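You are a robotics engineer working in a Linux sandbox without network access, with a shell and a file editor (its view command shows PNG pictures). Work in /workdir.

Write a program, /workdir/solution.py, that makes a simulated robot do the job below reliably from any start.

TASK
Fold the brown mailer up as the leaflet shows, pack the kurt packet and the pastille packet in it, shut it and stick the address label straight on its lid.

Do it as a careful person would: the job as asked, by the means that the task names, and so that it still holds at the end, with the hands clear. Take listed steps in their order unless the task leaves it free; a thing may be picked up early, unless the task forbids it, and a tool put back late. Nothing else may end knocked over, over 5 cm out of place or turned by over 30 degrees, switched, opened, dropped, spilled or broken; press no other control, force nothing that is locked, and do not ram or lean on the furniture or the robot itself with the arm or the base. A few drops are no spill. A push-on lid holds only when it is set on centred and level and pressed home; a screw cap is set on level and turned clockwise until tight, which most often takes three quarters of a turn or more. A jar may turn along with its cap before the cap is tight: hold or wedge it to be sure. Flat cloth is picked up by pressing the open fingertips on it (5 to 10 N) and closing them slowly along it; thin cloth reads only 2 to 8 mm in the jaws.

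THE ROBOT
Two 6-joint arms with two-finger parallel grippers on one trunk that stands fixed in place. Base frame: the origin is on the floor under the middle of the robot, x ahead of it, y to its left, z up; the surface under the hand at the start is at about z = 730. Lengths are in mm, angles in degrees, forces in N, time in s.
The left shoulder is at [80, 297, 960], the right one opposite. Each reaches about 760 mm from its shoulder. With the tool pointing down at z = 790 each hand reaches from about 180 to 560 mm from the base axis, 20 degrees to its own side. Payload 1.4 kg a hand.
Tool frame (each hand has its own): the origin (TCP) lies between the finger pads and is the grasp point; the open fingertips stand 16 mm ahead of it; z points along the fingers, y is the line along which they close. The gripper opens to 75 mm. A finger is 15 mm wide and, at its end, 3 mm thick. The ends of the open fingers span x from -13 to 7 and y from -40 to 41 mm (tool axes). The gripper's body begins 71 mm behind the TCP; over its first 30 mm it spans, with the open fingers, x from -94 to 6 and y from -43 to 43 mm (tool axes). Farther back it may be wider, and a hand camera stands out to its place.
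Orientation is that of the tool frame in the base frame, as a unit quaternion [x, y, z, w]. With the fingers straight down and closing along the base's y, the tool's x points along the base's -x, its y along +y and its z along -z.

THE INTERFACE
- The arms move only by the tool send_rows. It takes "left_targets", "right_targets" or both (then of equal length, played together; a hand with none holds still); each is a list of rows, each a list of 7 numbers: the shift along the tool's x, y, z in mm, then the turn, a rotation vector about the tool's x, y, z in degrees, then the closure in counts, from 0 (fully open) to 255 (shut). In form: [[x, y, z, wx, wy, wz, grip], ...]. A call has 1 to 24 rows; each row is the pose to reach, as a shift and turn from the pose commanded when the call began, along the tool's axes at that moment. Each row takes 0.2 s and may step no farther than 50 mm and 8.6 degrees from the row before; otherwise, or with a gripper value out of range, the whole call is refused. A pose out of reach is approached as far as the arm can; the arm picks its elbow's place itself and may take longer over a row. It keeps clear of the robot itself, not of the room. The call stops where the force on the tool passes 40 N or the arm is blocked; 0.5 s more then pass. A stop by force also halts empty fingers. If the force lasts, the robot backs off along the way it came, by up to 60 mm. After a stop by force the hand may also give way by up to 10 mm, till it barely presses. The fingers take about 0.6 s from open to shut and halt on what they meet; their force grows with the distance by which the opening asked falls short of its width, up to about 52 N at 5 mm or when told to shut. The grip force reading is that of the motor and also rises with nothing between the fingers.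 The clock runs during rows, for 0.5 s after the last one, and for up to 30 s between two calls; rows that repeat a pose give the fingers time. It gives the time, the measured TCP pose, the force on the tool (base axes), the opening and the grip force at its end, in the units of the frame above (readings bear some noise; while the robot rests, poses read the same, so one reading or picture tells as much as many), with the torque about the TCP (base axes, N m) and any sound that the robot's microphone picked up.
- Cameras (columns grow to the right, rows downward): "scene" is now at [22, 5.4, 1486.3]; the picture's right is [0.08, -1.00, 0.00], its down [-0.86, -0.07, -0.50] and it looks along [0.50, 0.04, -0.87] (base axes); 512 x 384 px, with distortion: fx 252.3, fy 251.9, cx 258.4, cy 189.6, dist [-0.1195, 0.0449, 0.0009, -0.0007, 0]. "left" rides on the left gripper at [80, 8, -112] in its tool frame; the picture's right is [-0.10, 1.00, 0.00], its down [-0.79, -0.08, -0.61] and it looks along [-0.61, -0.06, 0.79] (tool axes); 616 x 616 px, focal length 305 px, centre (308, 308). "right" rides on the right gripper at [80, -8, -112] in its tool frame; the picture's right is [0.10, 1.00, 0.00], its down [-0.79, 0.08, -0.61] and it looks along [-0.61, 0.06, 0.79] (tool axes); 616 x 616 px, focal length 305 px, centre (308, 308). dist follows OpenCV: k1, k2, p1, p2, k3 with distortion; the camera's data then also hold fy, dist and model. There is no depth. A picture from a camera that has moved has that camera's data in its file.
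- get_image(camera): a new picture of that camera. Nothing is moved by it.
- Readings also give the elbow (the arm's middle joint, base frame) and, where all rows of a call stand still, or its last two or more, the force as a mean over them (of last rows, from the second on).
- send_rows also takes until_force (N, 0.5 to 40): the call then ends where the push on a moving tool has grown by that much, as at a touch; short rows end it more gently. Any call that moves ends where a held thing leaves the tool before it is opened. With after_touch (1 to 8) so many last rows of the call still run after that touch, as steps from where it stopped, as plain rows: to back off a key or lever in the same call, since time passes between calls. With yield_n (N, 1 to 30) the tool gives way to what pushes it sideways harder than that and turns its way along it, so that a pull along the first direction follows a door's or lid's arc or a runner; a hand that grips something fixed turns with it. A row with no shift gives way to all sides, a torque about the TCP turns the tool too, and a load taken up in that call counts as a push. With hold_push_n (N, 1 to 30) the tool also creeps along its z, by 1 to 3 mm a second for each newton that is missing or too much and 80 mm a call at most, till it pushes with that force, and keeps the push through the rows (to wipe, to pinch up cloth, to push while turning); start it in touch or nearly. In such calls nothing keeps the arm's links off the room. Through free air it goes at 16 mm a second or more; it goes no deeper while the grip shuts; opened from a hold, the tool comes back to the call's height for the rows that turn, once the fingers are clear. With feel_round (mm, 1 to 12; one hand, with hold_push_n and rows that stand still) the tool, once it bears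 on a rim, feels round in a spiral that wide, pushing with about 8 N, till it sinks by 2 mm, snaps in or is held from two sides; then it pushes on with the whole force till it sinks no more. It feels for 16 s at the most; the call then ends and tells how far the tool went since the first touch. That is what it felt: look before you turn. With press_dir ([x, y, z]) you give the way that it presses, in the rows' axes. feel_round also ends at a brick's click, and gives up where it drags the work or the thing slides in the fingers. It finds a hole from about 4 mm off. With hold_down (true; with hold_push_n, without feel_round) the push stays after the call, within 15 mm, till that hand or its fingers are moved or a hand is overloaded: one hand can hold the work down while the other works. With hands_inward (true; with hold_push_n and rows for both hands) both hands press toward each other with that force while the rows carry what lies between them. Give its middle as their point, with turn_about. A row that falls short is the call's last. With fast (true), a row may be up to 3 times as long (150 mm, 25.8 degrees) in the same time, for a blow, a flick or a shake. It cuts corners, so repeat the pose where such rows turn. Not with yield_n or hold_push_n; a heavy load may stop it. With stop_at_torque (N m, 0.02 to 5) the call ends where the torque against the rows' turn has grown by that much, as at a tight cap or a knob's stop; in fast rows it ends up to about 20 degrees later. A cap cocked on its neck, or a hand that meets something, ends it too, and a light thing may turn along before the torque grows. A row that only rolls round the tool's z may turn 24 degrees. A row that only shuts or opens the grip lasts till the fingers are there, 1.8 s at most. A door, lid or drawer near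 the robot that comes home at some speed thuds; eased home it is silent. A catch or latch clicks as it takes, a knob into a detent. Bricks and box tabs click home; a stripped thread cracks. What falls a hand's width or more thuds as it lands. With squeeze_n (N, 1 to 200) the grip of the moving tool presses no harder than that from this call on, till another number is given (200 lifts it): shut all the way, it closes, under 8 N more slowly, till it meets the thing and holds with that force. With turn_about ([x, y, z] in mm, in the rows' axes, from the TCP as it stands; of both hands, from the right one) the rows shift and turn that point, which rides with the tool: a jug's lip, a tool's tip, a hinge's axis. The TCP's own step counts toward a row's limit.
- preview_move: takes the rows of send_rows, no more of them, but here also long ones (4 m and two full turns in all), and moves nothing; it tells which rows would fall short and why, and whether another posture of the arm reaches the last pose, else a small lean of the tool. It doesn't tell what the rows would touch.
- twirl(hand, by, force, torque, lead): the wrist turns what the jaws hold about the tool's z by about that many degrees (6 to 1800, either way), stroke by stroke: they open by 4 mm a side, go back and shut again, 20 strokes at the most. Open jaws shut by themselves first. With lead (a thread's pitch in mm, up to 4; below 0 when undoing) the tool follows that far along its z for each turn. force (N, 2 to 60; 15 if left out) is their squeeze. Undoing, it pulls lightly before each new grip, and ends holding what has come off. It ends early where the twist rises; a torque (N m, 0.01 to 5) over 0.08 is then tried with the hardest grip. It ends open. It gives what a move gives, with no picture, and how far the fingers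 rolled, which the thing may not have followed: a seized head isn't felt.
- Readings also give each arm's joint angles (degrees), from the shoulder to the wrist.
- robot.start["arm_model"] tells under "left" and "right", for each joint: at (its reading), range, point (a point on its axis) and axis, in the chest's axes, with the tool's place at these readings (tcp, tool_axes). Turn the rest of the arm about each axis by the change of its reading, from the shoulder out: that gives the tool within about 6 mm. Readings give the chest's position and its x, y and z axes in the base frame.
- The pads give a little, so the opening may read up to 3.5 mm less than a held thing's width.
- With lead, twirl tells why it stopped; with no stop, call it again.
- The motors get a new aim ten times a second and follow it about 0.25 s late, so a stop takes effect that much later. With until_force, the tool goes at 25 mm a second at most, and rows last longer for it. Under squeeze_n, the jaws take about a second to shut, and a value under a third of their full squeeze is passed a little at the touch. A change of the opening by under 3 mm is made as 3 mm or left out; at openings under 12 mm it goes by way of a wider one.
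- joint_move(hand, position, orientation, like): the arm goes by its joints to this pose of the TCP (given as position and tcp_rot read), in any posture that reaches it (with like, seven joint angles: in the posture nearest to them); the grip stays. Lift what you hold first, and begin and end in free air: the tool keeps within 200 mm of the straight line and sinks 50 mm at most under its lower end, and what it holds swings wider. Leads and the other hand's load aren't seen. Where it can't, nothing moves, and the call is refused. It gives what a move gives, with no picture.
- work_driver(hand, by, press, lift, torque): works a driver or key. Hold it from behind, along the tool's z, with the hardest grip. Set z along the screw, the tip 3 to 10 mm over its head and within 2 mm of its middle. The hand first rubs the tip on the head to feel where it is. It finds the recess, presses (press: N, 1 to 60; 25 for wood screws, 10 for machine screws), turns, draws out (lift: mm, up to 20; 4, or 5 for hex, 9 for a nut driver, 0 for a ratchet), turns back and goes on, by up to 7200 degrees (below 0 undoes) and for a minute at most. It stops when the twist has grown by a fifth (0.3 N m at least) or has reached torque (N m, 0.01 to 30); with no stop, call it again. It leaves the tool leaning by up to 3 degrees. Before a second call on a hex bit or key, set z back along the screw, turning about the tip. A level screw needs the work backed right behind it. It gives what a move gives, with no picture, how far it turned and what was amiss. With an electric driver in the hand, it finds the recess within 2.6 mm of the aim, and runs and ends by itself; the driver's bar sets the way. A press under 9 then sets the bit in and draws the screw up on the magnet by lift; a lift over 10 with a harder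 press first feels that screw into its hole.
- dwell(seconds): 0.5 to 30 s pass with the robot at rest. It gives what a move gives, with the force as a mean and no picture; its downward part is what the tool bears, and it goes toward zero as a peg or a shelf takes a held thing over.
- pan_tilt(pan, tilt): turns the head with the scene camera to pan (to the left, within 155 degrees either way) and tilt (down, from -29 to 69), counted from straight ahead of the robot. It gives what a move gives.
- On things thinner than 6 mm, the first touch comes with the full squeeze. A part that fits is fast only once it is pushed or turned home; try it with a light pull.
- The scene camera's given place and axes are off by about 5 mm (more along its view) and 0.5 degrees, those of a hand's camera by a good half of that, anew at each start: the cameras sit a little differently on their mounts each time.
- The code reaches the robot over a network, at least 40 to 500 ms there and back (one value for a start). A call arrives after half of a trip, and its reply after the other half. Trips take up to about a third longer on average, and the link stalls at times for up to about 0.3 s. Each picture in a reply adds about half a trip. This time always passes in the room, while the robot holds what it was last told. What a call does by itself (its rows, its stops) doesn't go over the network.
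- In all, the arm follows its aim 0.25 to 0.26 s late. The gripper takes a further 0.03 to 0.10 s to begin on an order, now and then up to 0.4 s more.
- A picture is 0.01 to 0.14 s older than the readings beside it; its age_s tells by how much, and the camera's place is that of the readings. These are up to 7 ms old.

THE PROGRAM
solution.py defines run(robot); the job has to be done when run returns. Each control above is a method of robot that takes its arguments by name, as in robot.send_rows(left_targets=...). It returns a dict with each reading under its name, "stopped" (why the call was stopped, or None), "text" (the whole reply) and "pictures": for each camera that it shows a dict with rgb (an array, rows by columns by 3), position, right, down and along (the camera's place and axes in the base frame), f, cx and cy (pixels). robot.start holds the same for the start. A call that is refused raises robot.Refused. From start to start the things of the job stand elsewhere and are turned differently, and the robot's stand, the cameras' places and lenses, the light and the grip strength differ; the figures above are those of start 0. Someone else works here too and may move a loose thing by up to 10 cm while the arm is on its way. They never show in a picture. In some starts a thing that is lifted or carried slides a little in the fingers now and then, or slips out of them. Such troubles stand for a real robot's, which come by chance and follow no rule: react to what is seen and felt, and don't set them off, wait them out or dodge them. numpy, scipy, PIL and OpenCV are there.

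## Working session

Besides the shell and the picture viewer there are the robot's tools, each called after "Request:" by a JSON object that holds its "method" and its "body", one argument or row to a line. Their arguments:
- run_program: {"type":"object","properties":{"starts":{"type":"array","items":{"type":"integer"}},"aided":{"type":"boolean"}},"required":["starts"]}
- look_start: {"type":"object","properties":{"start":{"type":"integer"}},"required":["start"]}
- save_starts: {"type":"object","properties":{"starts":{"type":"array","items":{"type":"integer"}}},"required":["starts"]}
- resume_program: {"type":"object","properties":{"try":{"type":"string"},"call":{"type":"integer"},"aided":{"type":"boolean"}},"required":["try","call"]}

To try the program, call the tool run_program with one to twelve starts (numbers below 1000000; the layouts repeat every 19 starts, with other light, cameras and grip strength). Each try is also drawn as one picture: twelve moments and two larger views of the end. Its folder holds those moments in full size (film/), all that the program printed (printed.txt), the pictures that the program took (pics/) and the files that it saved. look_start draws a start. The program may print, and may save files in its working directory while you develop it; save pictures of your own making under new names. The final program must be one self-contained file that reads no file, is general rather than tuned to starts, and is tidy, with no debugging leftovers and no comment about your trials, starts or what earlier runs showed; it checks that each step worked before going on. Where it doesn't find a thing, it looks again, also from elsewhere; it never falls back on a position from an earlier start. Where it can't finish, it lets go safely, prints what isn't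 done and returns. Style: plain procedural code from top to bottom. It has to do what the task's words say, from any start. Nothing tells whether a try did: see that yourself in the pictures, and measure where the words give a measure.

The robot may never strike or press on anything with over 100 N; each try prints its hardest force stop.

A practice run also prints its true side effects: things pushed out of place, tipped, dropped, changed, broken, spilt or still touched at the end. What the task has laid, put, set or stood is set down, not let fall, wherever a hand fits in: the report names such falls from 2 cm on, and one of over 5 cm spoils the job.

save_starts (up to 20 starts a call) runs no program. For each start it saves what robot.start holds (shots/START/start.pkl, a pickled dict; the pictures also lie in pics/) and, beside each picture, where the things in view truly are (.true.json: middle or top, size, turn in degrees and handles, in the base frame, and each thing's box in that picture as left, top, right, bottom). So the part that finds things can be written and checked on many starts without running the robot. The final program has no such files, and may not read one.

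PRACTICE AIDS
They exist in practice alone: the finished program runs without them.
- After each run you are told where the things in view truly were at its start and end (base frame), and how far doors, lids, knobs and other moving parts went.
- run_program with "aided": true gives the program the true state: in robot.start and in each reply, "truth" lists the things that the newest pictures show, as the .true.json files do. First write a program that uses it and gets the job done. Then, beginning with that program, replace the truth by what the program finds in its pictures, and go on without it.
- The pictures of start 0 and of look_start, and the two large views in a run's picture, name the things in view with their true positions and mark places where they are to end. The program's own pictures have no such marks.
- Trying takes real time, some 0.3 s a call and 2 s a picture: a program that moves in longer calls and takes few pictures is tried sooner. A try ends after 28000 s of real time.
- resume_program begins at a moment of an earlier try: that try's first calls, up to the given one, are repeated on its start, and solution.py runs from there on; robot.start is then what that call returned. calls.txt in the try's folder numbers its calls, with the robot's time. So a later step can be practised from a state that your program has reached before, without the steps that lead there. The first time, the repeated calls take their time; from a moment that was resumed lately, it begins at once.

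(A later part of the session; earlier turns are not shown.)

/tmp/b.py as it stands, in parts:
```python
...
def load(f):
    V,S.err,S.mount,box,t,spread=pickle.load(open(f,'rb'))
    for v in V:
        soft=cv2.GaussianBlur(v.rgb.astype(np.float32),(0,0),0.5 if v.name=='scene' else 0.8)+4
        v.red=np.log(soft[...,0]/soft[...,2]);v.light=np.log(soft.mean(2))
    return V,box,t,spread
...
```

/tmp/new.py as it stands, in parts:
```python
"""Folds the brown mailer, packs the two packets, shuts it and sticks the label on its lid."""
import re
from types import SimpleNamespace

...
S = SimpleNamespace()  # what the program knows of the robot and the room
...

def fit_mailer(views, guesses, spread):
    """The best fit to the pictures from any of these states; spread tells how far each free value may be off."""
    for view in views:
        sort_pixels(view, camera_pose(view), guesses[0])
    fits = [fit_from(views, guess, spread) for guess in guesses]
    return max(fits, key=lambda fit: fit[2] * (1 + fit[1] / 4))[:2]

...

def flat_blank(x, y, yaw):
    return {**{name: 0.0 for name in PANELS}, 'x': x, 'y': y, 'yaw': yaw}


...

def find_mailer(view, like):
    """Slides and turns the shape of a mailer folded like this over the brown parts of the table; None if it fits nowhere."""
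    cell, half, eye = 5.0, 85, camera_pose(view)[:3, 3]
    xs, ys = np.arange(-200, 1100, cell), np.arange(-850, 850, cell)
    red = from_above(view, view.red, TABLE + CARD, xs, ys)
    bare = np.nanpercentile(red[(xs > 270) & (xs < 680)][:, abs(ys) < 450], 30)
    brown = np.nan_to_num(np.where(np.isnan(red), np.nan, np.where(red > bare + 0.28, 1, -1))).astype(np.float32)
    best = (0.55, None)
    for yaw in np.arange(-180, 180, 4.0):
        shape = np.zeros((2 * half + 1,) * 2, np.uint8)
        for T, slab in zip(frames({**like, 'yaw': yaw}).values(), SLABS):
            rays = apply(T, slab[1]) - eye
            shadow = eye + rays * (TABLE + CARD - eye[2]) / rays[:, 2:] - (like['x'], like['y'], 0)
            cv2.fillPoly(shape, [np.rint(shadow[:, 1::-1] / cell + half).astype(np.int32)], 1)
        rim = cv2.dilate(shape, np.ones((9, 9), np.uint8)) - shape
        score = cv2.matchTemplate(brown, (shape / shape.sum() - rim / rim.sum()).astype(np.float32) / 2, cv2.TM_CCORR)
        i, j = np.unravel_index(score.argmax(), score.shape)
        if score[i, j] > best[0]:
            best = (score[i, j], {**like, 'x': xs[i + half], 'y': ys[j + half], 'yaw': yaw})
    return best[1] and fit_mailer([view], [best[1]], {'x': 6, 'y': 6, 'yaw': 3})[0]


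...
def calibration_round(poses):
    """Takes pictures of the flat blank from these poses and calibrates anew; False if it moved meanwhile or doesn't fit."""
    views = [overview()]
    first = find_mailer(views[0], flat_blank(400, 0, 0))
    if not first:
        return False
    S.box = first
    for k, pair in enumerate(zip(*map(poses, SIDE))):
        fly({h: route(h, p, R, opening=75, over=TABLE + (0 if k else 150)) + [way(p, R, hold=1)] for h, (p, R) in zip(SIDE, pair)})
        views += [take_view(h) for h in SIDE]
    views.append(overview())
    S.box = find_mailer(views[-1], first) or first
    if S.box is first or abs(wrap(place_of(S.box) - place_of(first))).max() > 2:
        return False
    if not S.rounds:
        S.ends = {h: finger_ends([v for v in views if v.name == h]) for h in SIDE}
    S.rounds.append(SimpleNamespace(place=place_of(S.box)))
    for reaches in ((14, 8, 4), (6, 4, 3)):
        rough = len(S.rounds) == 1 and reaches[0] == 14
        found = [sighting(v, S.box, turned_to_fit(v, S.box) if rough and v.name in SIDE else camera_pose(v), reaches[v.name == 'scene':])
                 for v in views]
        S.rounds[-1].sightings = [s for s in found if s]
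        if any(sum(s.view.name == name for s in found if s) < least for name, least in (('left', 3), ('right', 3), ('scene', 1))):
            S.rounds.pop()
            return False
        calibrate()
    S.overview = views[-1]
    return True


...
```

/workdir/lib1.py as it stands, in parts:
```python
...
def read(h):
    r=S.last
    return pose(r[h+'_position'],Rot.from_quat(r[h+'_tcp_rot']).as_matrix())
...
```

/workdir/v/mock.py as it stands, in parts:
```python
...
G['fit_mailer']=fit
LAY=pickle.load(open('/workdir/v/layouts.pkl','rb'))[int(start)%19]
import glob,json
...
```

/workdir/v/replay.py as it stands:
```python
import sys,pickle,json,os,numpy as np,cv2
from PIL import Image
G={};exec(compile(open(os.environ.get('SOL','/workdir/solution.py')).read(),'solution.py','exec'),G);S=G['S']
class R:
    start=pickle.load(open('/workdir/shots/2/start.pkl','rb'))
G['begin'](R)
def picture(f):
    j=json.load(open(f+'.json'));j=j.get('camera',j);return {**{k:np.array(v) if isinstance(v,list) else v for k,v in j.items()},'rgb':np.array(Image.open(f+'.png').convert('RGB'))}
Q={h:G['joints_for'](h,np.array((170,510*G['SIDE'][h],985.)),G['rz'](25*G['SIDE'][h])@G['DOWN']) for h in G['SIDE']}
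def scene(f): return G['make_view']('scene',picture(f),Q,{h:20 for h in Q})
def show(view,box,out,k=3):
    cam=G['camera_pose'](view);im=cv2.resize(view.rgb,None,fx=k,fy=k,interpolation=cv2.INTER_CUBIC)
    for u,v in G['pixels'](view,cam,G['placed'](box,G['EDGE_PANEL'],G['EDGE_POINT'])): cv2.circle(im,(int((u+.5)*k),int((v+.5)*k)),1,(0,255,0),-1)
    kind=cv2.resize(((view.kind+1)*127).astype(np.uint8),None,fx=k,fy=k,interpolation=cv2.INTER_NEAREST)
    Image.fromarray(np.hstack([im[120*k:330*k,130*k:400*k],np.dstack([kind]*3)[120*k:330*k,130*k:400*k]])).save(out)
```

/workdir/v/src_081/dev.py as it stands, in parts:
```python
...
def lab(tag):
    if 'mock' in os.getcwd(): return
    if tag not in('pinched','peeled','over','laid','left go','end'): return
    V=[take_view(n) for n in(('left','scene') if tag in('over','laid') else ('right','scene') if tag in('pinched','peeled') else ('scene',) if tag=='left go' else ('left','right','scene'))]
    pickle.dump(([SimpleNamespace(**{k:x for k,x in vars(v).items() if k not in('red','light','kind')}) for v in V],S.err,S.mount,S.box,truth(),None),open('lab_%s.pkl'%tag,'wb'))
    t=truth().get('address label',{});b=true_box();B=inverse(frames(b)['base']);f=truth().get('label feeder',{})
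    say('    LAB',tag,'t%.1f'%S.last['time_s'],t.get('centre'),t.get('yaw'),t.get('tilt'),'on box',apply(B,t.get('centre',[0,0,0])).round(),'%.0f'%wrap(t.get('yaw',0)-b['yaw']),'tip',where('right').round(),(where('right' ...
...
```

View /tmp/a.png

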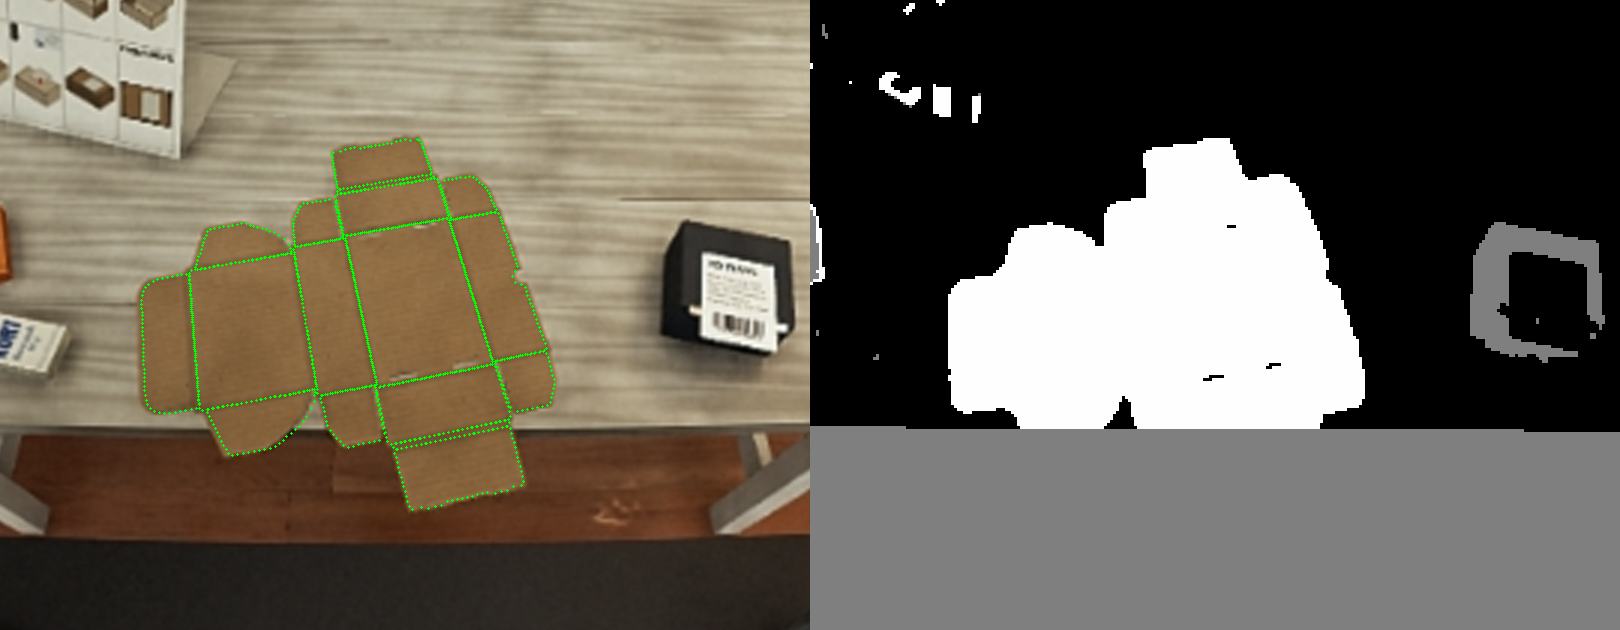

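```bash
cd /workdir && cat > /tmp/t.py <<'EOF'
exec(open('/workdir/v/replay.py').read())
import glob
from multiprocessing import Pool
LAY=pickle.load(open('/workdir/v/layouts.pkl','rb'))
files={}
for f in sorted(glob.glob('runs/0[5-8]*_start*/pics/002_scene.png')):
    files[int(f.split('start')[1].split('/')[0])]=f[:-4]
def one(s):
    S.front=-1000.
    v=scene(files[s]);b=G['find_mailer'](v,G['flat_blank'](400,0,0))
    t=LAY[s%19]['brown mailer']
    if not b: return s,None
    sh=G['fit_mailer']([v],[b],{'x':2,'y':2,'yaw':1})[1]
    S.box=b;S.things={n:G['SimpleNamespace'](top=np.r_[LAY[s%19][n.replace('label','address label')]['centre']],yaw=LAY[s%19][n.replace('label','address label')]['yaw']) for n in G['LOOKS']}
    G['survey'](v)
    b2,sh2=G['fit_mailer']([v],[b],{'x':20,'y':20,'yaw':10})
    return s,G['wrap'](G['place_of'](b)-np.r_[t['centre'][:2],t['yaw']]).round(0),round(sh,2),S.front,(G['place_of'](b2)-G['place_of'](b)).round(1),round(sh2,2)
todo=[s for s in files if s%19 in (3,5)]+list(range(400,424))
todo=sorted(set(todo),key=lambda s:(s%19,s));print(len(todo))
with Pool(2) as p:
    for r in p.imap(one,todo): print(r[0]%19,*r)
EOF
SOL=/tmp/new.py OMP_NUM_THREADS=1 timeout 170 python3 /tmp/t.py
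```

```text
34
0 418 [3. 6. 0.] 1.0 196.0 [ 0. -0.  0.] 1.0
1 400 [ 0. -3.  0.] 0.92 188.0 [-0. -0.  0.] 0.92
1 419 [ 5. -7.  0.] 1.0 192.0 [ 0. -0. -0.] 1.0
2 401 [ 2.  8. -0.] 1.0 196.0 [-0. -0. -0.] 1.0
2 420 [-3. -5.  0.] 1.0 188.0 [ 0. -0.  0.] 1.0
3 41 [-4. -3.  0.] 0.8 292.0 [-0.1 -0.   0. ] 0.99
3 212 [-1.  3. -1.] 0.82 288.0 [ 0.  0. -0.] 1.0
3 250 [ 4.  4. -1.] 0.81 304.0 [ 0.1 -0.   0. ] 1.0
3 288 [-2. -0. -1.] 0.78 296.0 [-0. -0. -0.] 0.96
3 326 [ 4.  0. -1.] 0.81 300.0 [ 0. -0.  0.] 1.0
3 402 [-5. -2. -0.] 0.8 288.0 [-0. -0. -0.] 0.99
3 421 [-7. -2. -0.] 0.81 284.0 [0. 0. 0.] 1.0
4 403 [-1. -5. -0.] 1.0 192.0 [ 0.  0. -0.] 1.0
4 422 [-8. -6.  0.] 1.0 184.0 [ 0.  0. -0.] 1.0
5 214 [-13.  -5.   0.] 0.97 240.0 [-0.1  0.   0. ] 1.0
5 233 [ 2. -3.  0.] 0.99 252.0 [-0.1 -0.   0. ] 1.0
5 252 [ -8. -12.   1.] 0.98 244.0 [-0.2 -0.   0.1] 1.0
5 271 [-3.  3.  0.] 0.98 248.0 [-0.1 -0.   0. ] 1.0
5 290 [8. 6. 0.] 0.98 256.0 [ 0.  0. -0.] 1.0
5 404 [5. 1. 0.] 0.98 256.0 [-0.2  0.1  0. ] 1.0
5 423 [-2. -1. -0.] 0.97 248.0 [-0. -0.  0.] 1.0
6 405 [ -1. -12.   0.] 0.99 252.0 [ 0. -0.  0.] 0.99
7 406 [ 3.  1. -1.] 1.0 196.0 [-0.  0. -0.] 1.0
8 407 [-0.  9.  0.] 0.99 188.0 [ 0. -0.  0.] 0.99
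9 408 [-4. -1.  0.] 0.65 288.0 [-0. -0. -0.] 1.0
10 409 [-3. -7. -1.] 1.0 192.0 [0. 0. 0.] 1.0
11 410 [-0. -5.  1.] 1.0 188.0 [ 0. -0.  0.] 1.0
12 411 [10. -0.  0.] 0.99 204.0 [ 0.  0. -0.] 0.99
13 412 [ 7. -4.  0.] 1.0 200.0 [-0.  0.  0.] 1.0
14 413 [-1. -4. -0.] 1.0 196.0 [ 0. -0.  0.] 1.0
15 414 [-2. -3. -0.] 0.99 192.0 [-0.  0.  0.] 0.99
16 415 [ 4. -5. -0.] 1.0 196.0 [ 0.  0. -0.] 1.0
17 416 [-9. -7. -0.] 1.0 188.0 [ 0. -0. -0.] 1.0
18 417 [ 3.  6. -0.] 1.0 196.0 [-0. -0.  0.] 1.0
```

```bash
cd /workdir && for s in 414 416 420; do echo $s; grep -v -E "s (send_rows|get_image)$" runs/081_start$s/calls.txt | head; done; ls runs/081_start414; cat src/i_label.py
```

```text
414
42 94.9 s joint_move
43 96.0 s joint_move
364 762.8 s joint_move
365 763.9 s joint_move
416
220 455.1 s joint_move
221 456.1 s joint_move
420
49 104.5 s joint_move
50 105.4 s joint_move
calls.txt
film
film.png
pics
printed.txt
solution.py


# ---------------------------------------------------------------- the label

FREE = 83  # mm of the label's length that are meant to stand out of the pinch


def on_label(T, grip, y, z, slope, opening=0.0, pull=0.0, **more):
    """A pinch for the near end of a label that lies at T; its lower fingertip is at (y, z), and the fingers slope so."""
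    M = T[:3, :3] @ rx(-slope)
    R = tool(M @ vec(-sin(grip.skew), cos(grip.skew), 0), grip.camera * M[:, 2])
    return way(apply(T, (0, y, z)), R, -pull * T[:3, 1], opening=opening, point=(-1, -grip.camera * opening / 2, 16), swing=8.3, **more)


def scoop(T, grip):
    """Ways that bring the lower finger up under the label's overhang and shut the other on it."""
    y, z, a = -50 + 14 * cos(grip.slope), -14 * sin(grip.slope), grip.slope
    ways = [on_label(T, grip, y - gap * sin(a) - back, z - gap * cos(a), a, 66) for gap, back in ((16, 18), (16, 0), (8, 0), (0, 0))]
    ways += [on_label(T, grip, y + 6 * sin(a), z + 6 * cos(a), a, 56)]
    return ways + [on_label(T, grip, -35, 3, a, opening) for opening in (44, 32, 20, 10, 0, 0, 0)]


def peel(T, grip):
    return [on_label(T, grip, -35 + 0.5 * s, 3 + 0.87 * s, np.interp(s, (0, 40), (grip.slope, 60)))
            for s in (6, 16, 26, 36, 46, 58, 70, 82, 96, 112, 130, 130, 130)]


def spare_for(w):
    q = joints_for('right', w.p, w.R, w.point)
    return min(4 * (joint_margin(q) - 3), gap_to_stand('right', balls('right', q, w.opening)) - 8)


def label_grip(T, lid):
    """The flattest and straightest pinch that the right hand can make both at the feeder and on the lid."""
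    def cost(grip):
        spare = min(map(spare_for, scoop(T, grip)[::3] + peel(T, grip)[::4]
                        + [on_label(lid, grip, -36, 4, 32, 10), on_label(lid, grip, -5, 70, 50)]))
        return grip.slope + 0.3 * abs(grip.skew) + 4 * max(0, 5 - spare)

    return min((SimpleNamespace(camera=camera, skew=skew, slope=slope)
                for camera in (1, -1) for skew in range(-20, 46, 5) for slope in range(30, 76, 5)), key=cost)


def take_label():
    """Pinches the label's overhang and peels it off the feeder."""
    label = seek('label', 'right')
    T = pose(label.top, rz(label.yaw))
    grip = label_grip(T, lid_top())
    ways = scoop(T, grip)
    fly({'right': route('right', ways[0].p + 60 * UP, ways[0].R, opening=66, point=ways[0].point, over=TABLE + 150)})
    move({'right': [way(ways[0].p + 20 * UP, ways[0].R)] + ways[:1] * 2})
    move({'right': ways[1:5] + ways[4:5]})
    move({'right': ways[5:]})
    move({'right': peel(T, grip)})
    return grip


def free_length():
    """How far the label stands out of the pinch, by where its pale face ends against the lid in the left hand's picture."""
    view, lengths = take_view('left'), np.arange(56, 116)
    P = where('right') + [[along(x, s * cos(43), -s * sin(43)) for x in range(-24, 13, 3)] for s in lengths]
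    red = np.median(sample(view.red, pixels(view, camera_pose(view), P)), axis=1)
    pale, brown = np.median(red[:10]), np.median(red[-12:])
    return np.clip(lengths[0] - 5 + (red < (pale + brown) / 2).sum(), 68, 92) if brown - pale > 0.25 else FREE


def lay_label(grip):
    """Sets the label's far end on the lid and lays it down; the left hand holds it there while the pinch lets go."""
    def swung_down(angle, above=0.0, **more):
        return on_label(lid, grip, 50 - free * cos(angle), free * sin(angle) + above, 32, **more)

    def dab(y, press=6):
        return pin(apply(lid, (0, y, 0)), pressing, press)

    lid = lid_top()
    pressing, first = upright('left', 0, 30), on_label(lid, grip, -38, 83, 32)
    fly({'right': route('right', first.p, first.R, point=first.point, over=lid[2, 3] + 125) + [way(first.p, first.R, hold=2)],
         'left': route('left', apply(lid, (-75, 30, 75)), upright('left', 8, 12), opening=70)})
    free = free_length()
    near = 50 - free
    move({'right': [swung_down(37, above) for above in (32, 20, 10, 5, 2, 2)],
          'left': [way(apply(lid, (-60, 40, 60)), pressing, opening=0)]})
    move({'right': [swung_down(a, 3) for a in (31, 24, 17, 10, 4)] + [swung_down(0, 4, pull=0.5, hold=1)]})
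    move({'left': [way(apply(lid, (-10, 38, 30)), pressing)] + dab(38) + [way(apply(lid, (0, 38, 12)), pressing)] + dab(16)
          + [way(apply(lid, (0, 16, 12)), pressing)] + dab(-6, 8)})
    move({'right': [on_label(lid, grip, near, 4, 32, opening) for opening in (8, 14, 14)]
          + [on_label(lid, grip, near - y, 4, 32, 14) for y in (7, 15, 25, 40)] + [on_label(lid, grip, near - 75, 40, 32, 14)]})
    move({'left': unpin('left', 15) + dab(-35) + unpin_from(dab(-35)[-1])})


def press_label():
    """Dabs the label down along both of its sides."""
    R, lid = lean(S.box['yaw'] - 90, 22), lid_top()
    fly({'left': route('left', apply(lid, (0, 40, 30)), R, opening=52, over=TABLE + 120)})
    ways = []
    for y in (40, 20, 0, -20, -40):
        down = pin(apply(lid, (0, y - 6, 0)), R, 10)
        ways += down + unpin_from(down[-1], 14)
    move({'left': ways + [way(ways[-1].p + 50 * UP, R)]})


def unpin_from(pressed, rise=60):
    return [way(pressed.p, pressed.R, pressed.force / 3), way(pressed.p + 10 * UP, pressed.R), way(pressed.p + rise * UP, pressed.R)]


def lid_top():
    return pose(at(0, 1.7, 66), rz(S.box['yaw']))


def label_shows():
    """Whether the middle of the lid is much paler than its sides."""
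    def redness(xs):
        P = apply(lid_top(), [(x, y, 0) for x in xs for y in range(-40, 41, 5)])
        return np.nanmedian(sample(view.red, pixels(view, camera_pose(view), P)))

    view = take_view('scene')
    return redness(range(-25, 26, 5)) < redness((-75, -70, -65, 65, 70, 75)) - 0.25
```

```bash
cd /workdir && sed -n 26,50p runs/081_start414/calls.txt | tr '\n' ';'; echo; sed -n 354,396p runs/081_start414/calls.txt | tr '\n' ';'; echo; sed -n 26,58p runs/081_start420/calls.txt | tr '\n' ';'; echo; ls runs/081_start414/pics | grep png | tr '\n' ' ' | cut -c1-700; echo;  ls runs/081_start414/pics | grep png | tail -22| tr '\n' ' '; echo; ls runs/081_start420/pics | grep png | head -45| tr '\n' ' '; grep -n "def go" -A48 src/a_arm.py
```

```text
26 53.2 s send_rows;27 53.5 s get_image;28 58.2 s send_rows;29 63.9 s send_rows;30 66.7 s send_rows;31 67.1 s get_image;32 72.5 s send_rows;33 78.2 s send_rows;34 79.9 s send_rows;35 81.2 s send_rows;36 81.5 s get_image;37 82.1 s get_image;38 82.7 s get_image;39 85.9 s send_rows;40 90.7 s send_rows;41 93.8 s send_rows;42 94.9 s joint_move;43 96.0 s joint_move;44 97.3 s send_rows;45 97.7 s get_image;46 98.2 s get_image;47 98.8 s get_image;48 101.8 s send_rows;49 107.7 s send_rows;50 109.3 s send_rows;
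354 742.4 s send_rows;355 742.8 s get_image;356 743.3 s get_image;357 743.9 s get_image;358 747.7 s send_rows;359 748.1 s get_image;360 756.1 s send_rows;361 757.8 s send_rows;362 759.1 s send_rows;363 761.6 s send_rows;364 762.8 s joint_move;365 763.9 s joint_move;366 767.3 s send_rows;367 767.6 s get_image;368 775.9 s send_rows;369 777.6 s send_rows;370 779.5 s send_rows;371 781.8 s send_rows;372 785.3 s send_rows;373 786.6 s send_rows;374 787.0 s get_image;375 787.5 s get_image;376 788.1 s get_image;377 792.1 s send_rows;378 792.5 s get_image;379 794.8 s send_rows;380 797.1 s send_rows;381 802.9 s send_rows;382 805.0 s send_rows;383 807.7 s send_rows;384 811.8 s send_rows;385 815.3 s send_rows;386 816.6 s send_rows;387 817.0 s get_image;388 817.6 s get_image;389 818.1 s get_image;390 819.0 s get_image;391 821.3 s send_rows;392 827.1 s send_rows;393 832.8 s send_rows;394 836.4 s send_rows;395 839.8 s send_rows;396 840.2 s get_image;
26 46.7 s send_rows;27 46.9 s get_image;28 51.2 s send_rows;29 55.9 s send_rows;30 59.3 s send_rows;31 59.5 s get_image;32 63.9 s send_rows;33 64.1 s get_image;34 69.2 s send_rows;35 74.7 s send_rows;36 76.2 s send_rows;37 78.8 s send_rows;38 79.0 s get_image;39 84.5 s send_rows;40 90.2 s send_rows;41 91.6 s send_rows;42 92.7 s send_rows;43 92.9 s get_image;44 93.2 s get_image;45 93.4 s get_image;46 96.1 s send_rows;47 100.7 s send_rows;48 103.6 s send_rows;49 104.5 s joint_move;50 105.4 s joint_move;51 106.5 s send_rows;52 106.7 s get_image;53 106.9 s get_image;54 107.2 s get_image;55 110.0 s send_rows;56 115.6 s send_rows;57 116.9 s send_rows;58 118.0 s send_rows;
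000_left.png 000_right.png 000_scene.png 002_scene.png 004_left.png 005_right.png 008_left.png 009_right.png 011_left.png 012_right.png 015_left.png 016_right.png 018_left.png 019_right.png 022_left.png 023_right.png 025_left.png 026_right.png 029_scene.png 032_left.png 038_left.png 045_scene.png 046_left.png 047_right.png 056_scene.png 057_left.png 058_right.png 064_scene.png 065_left.png 066_right.png 072_scene.png 073_left.png 074_right.png 079_scene.png 080_left.png 081_right.png 086_scene.png 087_left.png 088_right.png 090_scene.png 092_left.png 093_right.png 095_left.png 097_right.png 099_left.png 100_right.png 102_left.png 103_right.png 106_left.png 107_right.png 109_left.png 110_righ

364_left.png 365_right.png 372_scene.png 373_left.png 374_right.png 380_scene.png 381_left.png 382_right.png 387_scene.png 388_left.png 389_right.png 391_right.png 399_right.png 407_scene.png 408_left.png 409_right.png 411_left.png 420_scene.png 421_left.png 422_right.png 423_scene.png 429_scene.png 
000_left.png 000_right.png 000_scene.png 002_scene.png 004_left.png 005_right.png 008_left.png 009_right.png 011_left.png 012_right.png 015_left.png 016_right.png 018_left.png 019_right.png 022_left.png 023_right.png 025_left.png 026_right.png 029_scene.png 032_left.png 037_left.png 040_left.png 047_left.png 054_scene.png 055_left.png 056_right.png 065_scene.png 066_left.png 067_right.png 073_scene.png 074_left.png 075_right.png 081_scene.png 082_left.png 083_right.png 088_scene.png 089_left.png 090_right.png 095_scene.png 096_left.png 097_right.png 099_scene.png 101_left.png 102_right.png 104_left.png 308:def go(ways, **options):
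309-    """Moves the hands named in ways together; False if the robot stopped on the way."""
310-    plans = {h: plan_rows(h, w if isinstance(w, list) else [w]) for h, w in ways.items()}
311-    return play([{h: plan[min(i, len(plan) - 1)] for h, plan in plans.items()} for i in range(max(map(len, plans.values())))], **options)
312-
313-
314-def play(aims, snaps=0, **options):
315-    """Sends aims in rows that are short enough; so many times it goes on where card has snapped away from the fingers."""
316-    hands, longest = list(aims[0]), 3 if options.get('fast') else 1
317-    rows = [{h: S.arm[h] for h in hands}]
318-    for after in aims:
319-        before = rows[-1]
320-        steps = {h: inverse(before[h].sent) @ after[h].sent for h in hands}
321-        parts = max(max(np.linalg.norm(D[:3, 3]) / 49, np.linalg.norm(turn_of(D[:3, :3])) / 8.4) for D in steps.values())
322-        parts = max(1, int(np.ceil(parts / longest)))
323-        for t in np.arange(1, parts + 1) / parts:
324-            rows.append({h: SimpleNamespace(**vars(after[h])) for h in hands})
325-            for h, D in steps.items():
326-                rows[-1][h].sent = before[h].sent @ pose(D[:3, 3] * t, turn(turn_of(D[:3, :3]) * t))
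327-    for i in range(1, len(rows), 24):
328-        part, targets = rows[i:i + 24], {}
329-        for h in hands:
330-            steps = [inverse(S.arm[h].sent) @ row[h].sent for row in part]
331-            targets[h + '_targets'] = [D[:3, 3].tolist() + turn_of(D[:3, :3]).tolist() + [counts(row[h].opening)]
332-                                       for D, row in zip(steps, part)]
333-        heard(S.robot.send_rows(**targets, **options))
334-        stop = re.search(r'stopped in row (\d+)', S.last['text'])
335-        done = min(int(stop[1]), len(part)) if stop else len(part)
336-        S.arm.update({h: SimpleNamespace(**vars(arm)) for h, arm in part[done - 1].items()})
337-        if S.last['stopped'] or 'out of reach' in S.last['text']:
338-            for h in SIDE:
339-                take_readings_as_aim(h)
340-                S.unsure.add(h)
341-            return snaps > 0 and 'left the tool' in S.last['text'] and play(rows[i + done - 1:], snaps - 1, **options)
342-    return True
343-
344-
345-def stay(h, **changes):
346-    """A way that keeps the hand's present aim."""
347-    arm = S.arm[h]
348-    T = tool_pose(h, arm.aim)
349-    return way(apply(T, arm.point), T[:3, :3], **{'force': arm.force, **changes})
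350-
351-
352-def drawn_in(h, p, R, point=TIP):
353-    """That place, moved toward the shoulder till the elbow is well bent: a stretched arm swings and misreads forces."""
354-    nearer = p + np.arange(0, 200, 5)[:, None] * unit((shoulder(h) - p) * (1, 1, 0))
355-    return next((near for near in nearer if joints_for(h, near, R, point)[2] > 36), p)
356-
```

```bash
cd /workdir && python3 -c "
from PIL import Image
L=[('414','029_scene'),('414','045_scene'),('414','056_scene'),('414','391_right'),('420','029_scene'),('420','054_scene'),('420','065_scene'),('414','399_right')]
W=Image.new('RGB',(1600,768))
for k,(s,n) in enumerate(L):
    im=Image.open('runs/081_start%s/pics/%s.png'%(s,n)).convert('RGB')
    im=im.crop((56,0,456,384)) if 'scene' in n else im.resize((384,384))
    W.paste(im,(400*(k%4),384*(k//4)))
W.save('/tmp/a.png')"; cat src/[a-y]_*.py > solution.py; cp solution.py /tmp/final.py; python3 /tmp/unused.py; awk 'length>140' solution.py | wc -l; SOL=/tmp/final.py OUT="[25,79,65]" N=0 python3 v/mock.py 7 | tail -3; diff v/sol_081.py solution.py
```

```text
unused ['run']
dups []
{'ear_grip': 3, 'mount': 6, 'box': 100, 'things': 15, 'place_for': 14, 'handled': 6, 'unsure': 4, 'rounds': 10, 'first_place': 8, 'err': 10, 'overview': 3, 'last': 13, 'front': 6, 'arm': 15, 'robot': 7, 'bare': 2, 'clicks': 4, 'ends': 2, 'clear': 4}
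0
730 s, done: the last check
The mailer is folded, packed, shut and labelled.
mock ok: 730 s, 286 calls, 124 pictures
411a412
>     S.front = -1000.0  # the table's front edge, out of sight till it is surveyed
581a583,589
> def past_the_edge(view, camera):
>     """The pixels that look past the table's front edge."""
>     a, b, c = np.cross(vec(S.front + 10, 0, TABLE) - camera[:3, 3], (0, 1, 0)) @ camera[:3, :3]
>     v, u = np.indices(view.red.shape)
>     return a * (u - view.centre[0]) / view.focal[0] + b * (v - view.centre[1]) / view.focal[1] + c < 0
> 
> 
586a595,596
>     floor = past_the_edge(view, camera)
>     floor_near = floor & near & (inside == 0)
598a609,610
>     if (view.kind[floor_near] > 0).sum() > 50 + floor_near.sum() / 3:  # a floor of the card's colour tells nothing
>         view.kind[floor] = 0
1001c1013
<             box, better = fit_mailer(views, [found], spread)
---
>             box, better = fit_mailer(views, [found], {**spread, 'x': 4, 'y': 4, 'yaw': 2})
grep: log.txt: No such file or directory
```

View /tmp/a.png

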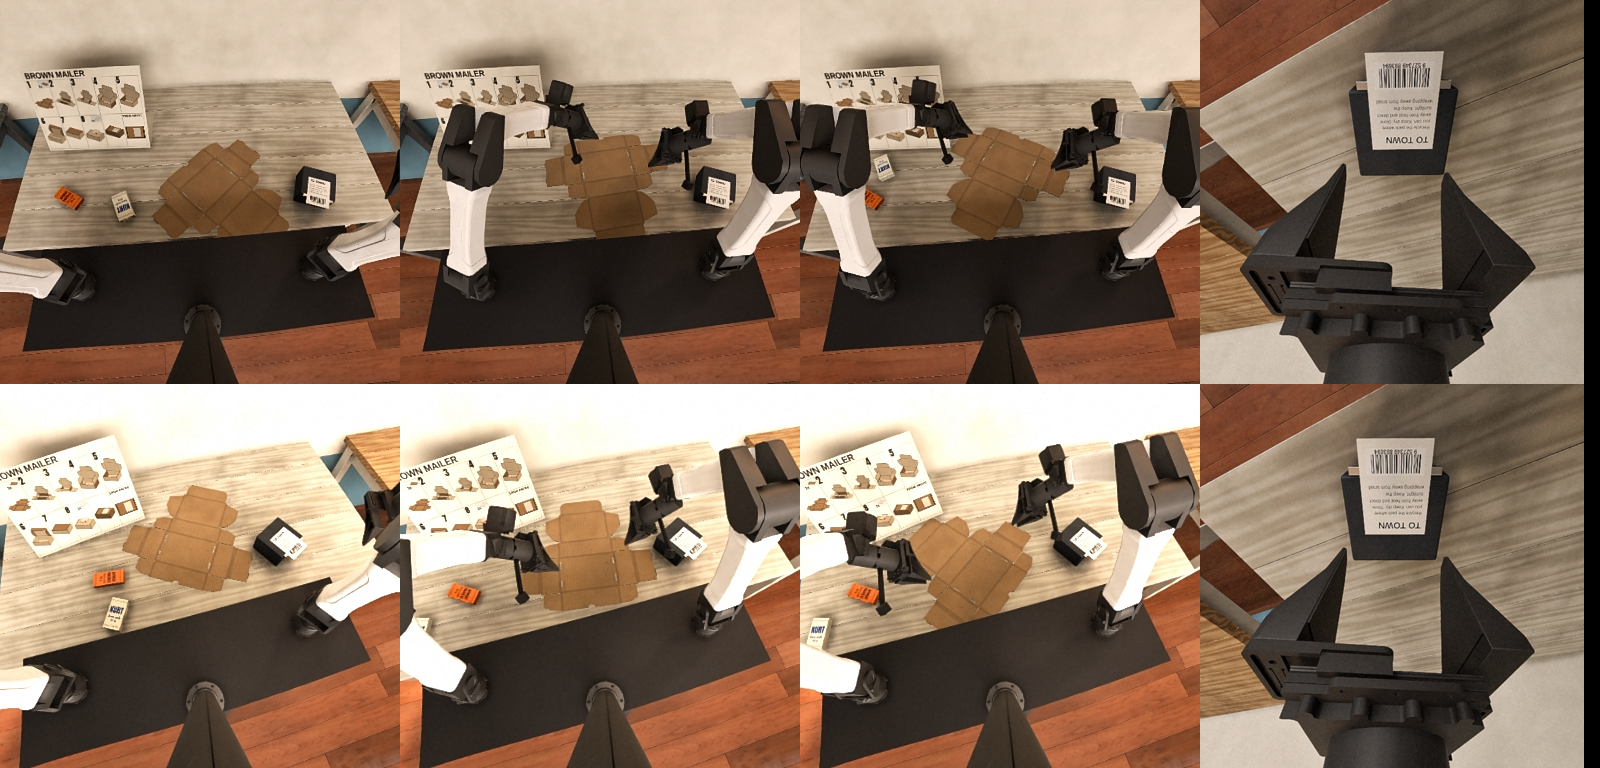

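```bash
cd /workdir && cp solution.py v/sol_082.py
```

```text
(no output)
```

Request:
{"method": "run_program", "body": {
  "starts": [424,425,426,427,428,429,430,431,440,441,442,446]
}}

```text
start 424: the program ran to its end; ended at 706 s after 379 calls; force stops 0; side effects: none; picture: runs/082_start424/film.png
truly, at the start (base frame, mm): brown mailer middle [487.0, -114.0, 731.0], turned -131.0 degrees; kurt packet middle [380.0, 340.0, 740.0], turned 95.0 degrees; brown mailer inside top [490.0, -116.0, 733.0], turned -131.0 degrees; pastille packet middle [507.0, 196.0, 739.0], turned 40.0 degrees; address label middle [553.0, -481.0, 805.0], turned -81.0 degrees; brown mailer right wall top middle [380.0, -238.0, 731.0], turned to 0.0 degrees (shut 90.0, open 0.0); brown mailer right inner wall middle [357.0, -264.0, 731.0], turned to 0.0 degrees (shut 90.0, open 0.0); brown mailer right front ear middle [335.0, -146.0, 731.0], turned to -0.0 degrees (shut 90.0, open 0.0); brown mailer right outer wall middle [402.0, -212.0, 731.0], turned to 0.0 degrees (shut 90.0, open 0.0); brown mailer right back ear middle [478.0, -269.0, 731.0], turned to 0.0 degrees (shut 90.0, open 0.0); brown mailer front wall middle [415.0, -51.0, 731.0], turned to 0.0 degrees (shut 90.0, open 0.0); brown mailer left front ear middle [497.0, 41.0, 731.0], turned to -0.0 degrees (shut 90.0, open 0.0); brown mailer back wall middle [560.0, -176.0, 731.0], turned to -0.0 degrees (shut 90.0, open 0.0); brown mailer right lid wing middle [559.0, -322.0, 731.0], turned to 0.0 degrees (shut 90.0, open 0.0); brown mailer left outer wall middle [572.0, -15.0, 731.0], turned to 0.0 degrees (shut 90.0, open 0.0); brown mailer left wall top middle [595.0, 11.0, 731.0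], turned to 0.0 degrees (shut 90.0, open 0.0)
truly, at the end (base frame, mm): address label middle [464.0, 37.0, 794.0], turned -92.0 degrees
truly, parts that move: brown mailer right wall top turns from 90 (shut) to 0 (open) degrees: 0 at the start, 0 to 93.3 on the way, 92 at the end; brown mailer right inner wall turns from 90 (shut) to 0 (open) degrees: 0 at the start, 0 to 109.4 on the way, 87.3 at the end; brown mailer right front ear turns from 90 (shut) to 0 (open) degrees: -0 at the start, -1.2 to 90 on the way, 89.6 at the end; brown mailer right outer wall turns from 90 (shut) to 0 (open) degrees: 0 at the start, -0.2 to 90.4 on the way, 89.6 at the end; brown mailer right back ear turns from 90 (shut) to 0 (open) degrees: 0 at the start, 0 to 92.7 on the way, 89.6 at the end; brown mailer front wall turns from 90 (shut) to 0 (open) degrees: 0 at the start, 0 to 94.1 on the way, 89.3 at the end; brown mailer left front ear turns from 90 (shut) to 0 (open) degrees: -0 at the start, -1.2 to 90 on the way, 89.6 at the end; brown mailer back wall turns from 90 (shut) to 0 (open) degrees: -0 at the start, -0.1 to 91.2 on the way, 91 at the end
140 s, done: laying the blank ready
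195 s, done: raising the front wall
224 s, done: raising the back wall
243 s, done: turning the mailer
289 s, done: folding the right ears and side
303 s, done: sliding the mailer over
348 s, done: folding the left ears and side
407 s, done: locking the left side
458 s, done: locking the right side
509 s, done: packing
538 s, done: folding the wings
626 s, done: folding the tuck and shutting the lid
703 s, done: sticking the label on
706 s, done: the last check
The mailer is folded, packed, shut and labelled.

start 425: the program ran to its end; ended at 744 s after 392 calls; force stops 1, the hardest at 44 N; side effects: none; picture: runs/082_start425/film.png
truly, at the start (base frame, mm): brown mailer middle [516.0, -15.0, 731.0], turned 89.0 degrees; kurt packet middle [331.0, 389.0, 740.0], turned 134.0 degrees; brown mailer inside top [512.0, -15.0, 733.0], turned 89.0 degrees; pastille packet middle [338.0, 219.0, 739.0], turned -111.0 degrees; address label middle [314.0, -317.0, 805.0], turned -108.0 degrees; brown mailer left lid wing middle [323.0, -121.0, 731.0], turned to 0.0 degrees (shut 90.0, open 0.0); brown mailer left back ear middle [419.0, -137.0, 731.0], turned to 0.0 degrees (shut 90.0, open 0.0); brown mailer lid middle [326.0, -11.0, 731.0], turned to -0.0 degrees (shut 90.0, open 0.0); brown mailer tuck flap middle [236.0, -9.0, 731.0], turned to -0.0 degrees (shut 90.0, open 0.0); brown mailer back wall middle [420.0, -13.0, 731.0], turned to -0.0 degrees (shut 90.0, open 0.0); brown mailer right lid wing middle [328.0, 100.0, 731.0], turned to 0.0 degrees (shut 90.0, open 0.0); label feeder middle [346.0, -328.0, 767.0], turned -108.0 degrees; brown mailer left outer wall middle [513.0, -145.0, 731.0], turned to 0.0 degrees (shut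 90.0, open 0.0); brown mailer right back ear middle [425.0, 111.0, 731.0], turned to 0.0 degrees (shut 90.0, open 0.0); brown mailer left wall top middle [512.0, -180.0, 731.0], turned to 0.0 degrees (shut 90.0, open 0.0); brown mailer left inner wall middle [511.0, -214.0, 731.0], turned to 0.0 degrees (shut 90.0, open 0.0)
truly, at the end (base frame, mm): address label middle [461.0, 40.0, 794.0], turned -91.0 degrees; label feeder middle [346.0, -327.0, 767.0], turned -108.0 degrees
truly, parts that move: brown mailer left lid wing turns from 90 (shut) to 0 (open) degrees: 0 at the start, -0.6 to 94 on the way, 89 at the end; brown mailer left back ear turns from 90 (shut) to 0 (open) degrees: 0 at the start, 0 to 90 on the way, 89.6 at the end; brown mailer lid turns from 90 (shut) to 0 (open) degrees: -0 at the start, -0.4 to 91.2 on the way, 91.2 at the end; brown mailer tuck flap turns from 90 (shut) to 0 (open) degrees: -0 at the start, -2 to 100.4 on the way, 88.4 at the end; brown mailer back wall turns from 90 (shut) to 0 (open) degrees: -0 at the start, -0 to 91.2 on the way, 90.9 at the end; brown mailer right lid wing turns from 90 (shut) to 0 (open) degrees: 0 at the start, -0.1 to 94.4 on the way, 89 at the end; brown mailer left outer wall turns from 90 (shut) to 0 (open) degrees: 0 at the start, -0.1 to 90.4 on the way, 89.6 at the end; brown mailer right back ear turns from 90 (shut) to 0 (open) degrees: 0 at the start, 0 to 93.6 on the way, 89.6 at the end
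152 s, done: laying the blank ready
206 s, done: raising the front wall
236 s, done: raising the back wall
255 s, done: turning the mailer
301 s, done: folding the right ears and side
316 s, done: sliding the mailer over
361 s, done: folding the left ears and side
424 s, done: locking the left side
472 s, done: locking the right side
550 s, done: packing
579 s, done: folding the wings
665 s, done: folding the tuck and shutting the lid
740 s, done: sticking the label on
744 s, done: the last check
The mailer is folded, packed, shut and labelled.

start 426: the program ran to its end; ended at 662 s after 375 calls; force stops 1, the hardest at 43 N; side effects: none; picture: runs/082_start426/film.png
truly, at the start (base frame, mm): brown mailer middle [452.0, -290.0, 731.0], turned 11.0 degrees; kurt packet middle [418.0, 138.0, 740.0], turned 93.0 degrees; brown mailer inside top [451.0, -286.0, 733.0], turned 11.0 degrees; pastille packet middle [546.0, 114.0, 739.0], turned 90.0 degrees; address label middle [448.0, -530.0, 805.0], turned -114.0 degrees; brown mailer left outer wall middle [324.0, -314.0, 731.0], turned to 0.0 degrees (shut 90.0, open 0.0); brown mailer left front ear middle [348.0, -405.0, 731.0], turned to -0.0 degrees (shut 90.0, open 0.0); brown mailer left wall top middle [290.0, -320.0, 731.0], turned to 0.0 degrees (shut 90.0, open 0.0); brown mailer front wall middle [470.0, -384.0, 731.0], turned to 0.0 degrees (shut 90.0, open 0.0); brown mailer left inner wall middle [256.0, -327.0, 731.0], turned to 0.0 degrees (shut 90.0, open 0.0); brown mailer left back ear middle [313.0, -220.0, 731.0], turned to 0.0 degrees (shut 90.0, open 0.0); brown mailer back wall middle [434.0, -196.0, 731.0], turned to -0.0 degrees (shut 90.0, open 0.0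); brown mailer tuck flap middle [400.0, -15.0, 731.0], turned to -0.0 degrees (shut 90.0, open 0.0); brown mailer left lid wing middle [308.0, -123.0, 731.0], turned to 0.0 degrees (shut 90.0, open 0.0); label feeder middle [478.0, -544.0, 767.0], turned -114.0 degrees; brown mailer lid middle [417.0, -104.0, 731.0], turned to -0.0 degrees (shut 90.0, open 0.0)
truly, at the end (base frame, mm): address label middle [461.0, 41.0, 794.0], turned -90.0 degrees; label feeder middle [478.0, -544.0, 767.0], turned -114.0 degrees
truly, parts that move: brown mailer left outer wall turns from 90 (shut) to 0 (open) degrees: 0 at the start, -0.5 to 90.4 on the way, 89.6 at the end; brown mailer left front ear turns from 90 (shut) to 0 (open) degrees: -0 at the start, -1.4 to 90 on the way, 89.6 at the end; brown mailer left wall top turns from 90 (shut) to 0 (open) degrees: 0 at the start, -0.1 to 94.3 on the way, 92.8 at the end; brown mailer front wall turns from 90 (shut) to 0 (open) degrees: 0 at the start, 0 to 92.1 on the way, 89.3 at the end; brown mailer left inner wall turns from 90 (shut) to 0 (open) degrees: 0 at the start, 0 to 102.8 on the way, 86.6 at the end; brown mailer left back ear turns from 90 (shut) to 0 (open) degrees: 0 at the start, 0 to 90 on the way, 89.6 at the end; brown mailer back wall turns from 90 (shut) to 0 (open) degrees: -0 at the start, -0 to 91.2 on the way, 91 at the end; brown mailer tuck flap turns from 90 (shut) to 0 (open) degrees: -0 at the start, -1.7 to 100.9 on the way, 88.5 at the end
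133 s, done: laying the blank ready
185 s, done: raising the front wall
214 s, done: raising the back wall
231 s, done: turning the mailer
275 s, done: folding the right ears and side
288 s, done: sliding the mailer over
332 s, done: folding the left ears and side
386 s, done: locking the left side
439 s, done: locking the right side
486 s, done: packing
514 s, done: folding the wings
585 s, done: folding the tuck and shutting the lid
658 s, done: sticking the label on
662 s, done: the last check
The mailer is folded, packed, shut and labelled.

start 427: the program ran to its end; ended at 702 s after 380 calls; force stops 0; side effects: none; picture: runs/082_start427/film.png
truly, at the start (base frame, mm): brown mailer middle [459.0, -32.0, 731.0], turned 139.0 degrees; kurt packet middle [446.0, 298.0, 740.0], turned -68.0 degrees; brown mailer inside top [456.0, -35.0, 733.0], turned 139.0 degrees; pastille packet middle [685.0, 240.0, 739.0], turned 7.0 degrees; address label middle [534.0, -424.0, 805.0], turned -60.0 degrees; brown mailer lid middle [334.0, -175.0, 731.0], turned to -0.0 degrees (shut 90.0, open 0.0); brown mailer back wall middle [396.0, -104.0, 731.0], turned to -0.0 degrees (shut 90.0, open 0.0); brown mailer left lid wing middle [417.0, -249.0, 731.0], turned to 0.0 degrees (shut 90.0, open 0.0); brown mailer tuck flap middle [275.0, -243.0, 731.0], turned to -0.0 degrees (shut 90.0, open 0.0); brown mailer right lid wing middle [250.0, -103.0, 731.0], turned to 0.0 degrees (shut 90.0, open 0.0); brown mailer left back ear middle [490.0, -184.0, 731.0], turned to 0.0 degrees (shut 90.0, open 0.0); brown mailer right back ear middle [304.0, -22.0, 731.0], turned to 0.0 degrees (shut 90.0, open 0.0); brown mailer left outer wall middle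 [557.0, -118.0, 731.0], turned to 0.0 degrees (shut 90.0, open 0.0); brown mailer right outer wall middle [361.0, 53.0, 731.0], turned to 0.0 degrees (shut 90.0, open 0.0); brown mailer left wall top middle [583.0, -140.0, 731.0], turned to 0.0 degrees (shut 90.0, open 0.0); brown mailer right wall top middle [335.0, 76.0, 731.0], turned to 0.0 degrees (shut 90.0, open 0.0)
truly, at the end (base frame, mm): address label middle [466.0, 38.0, 794.0], turned -91.0 degrees
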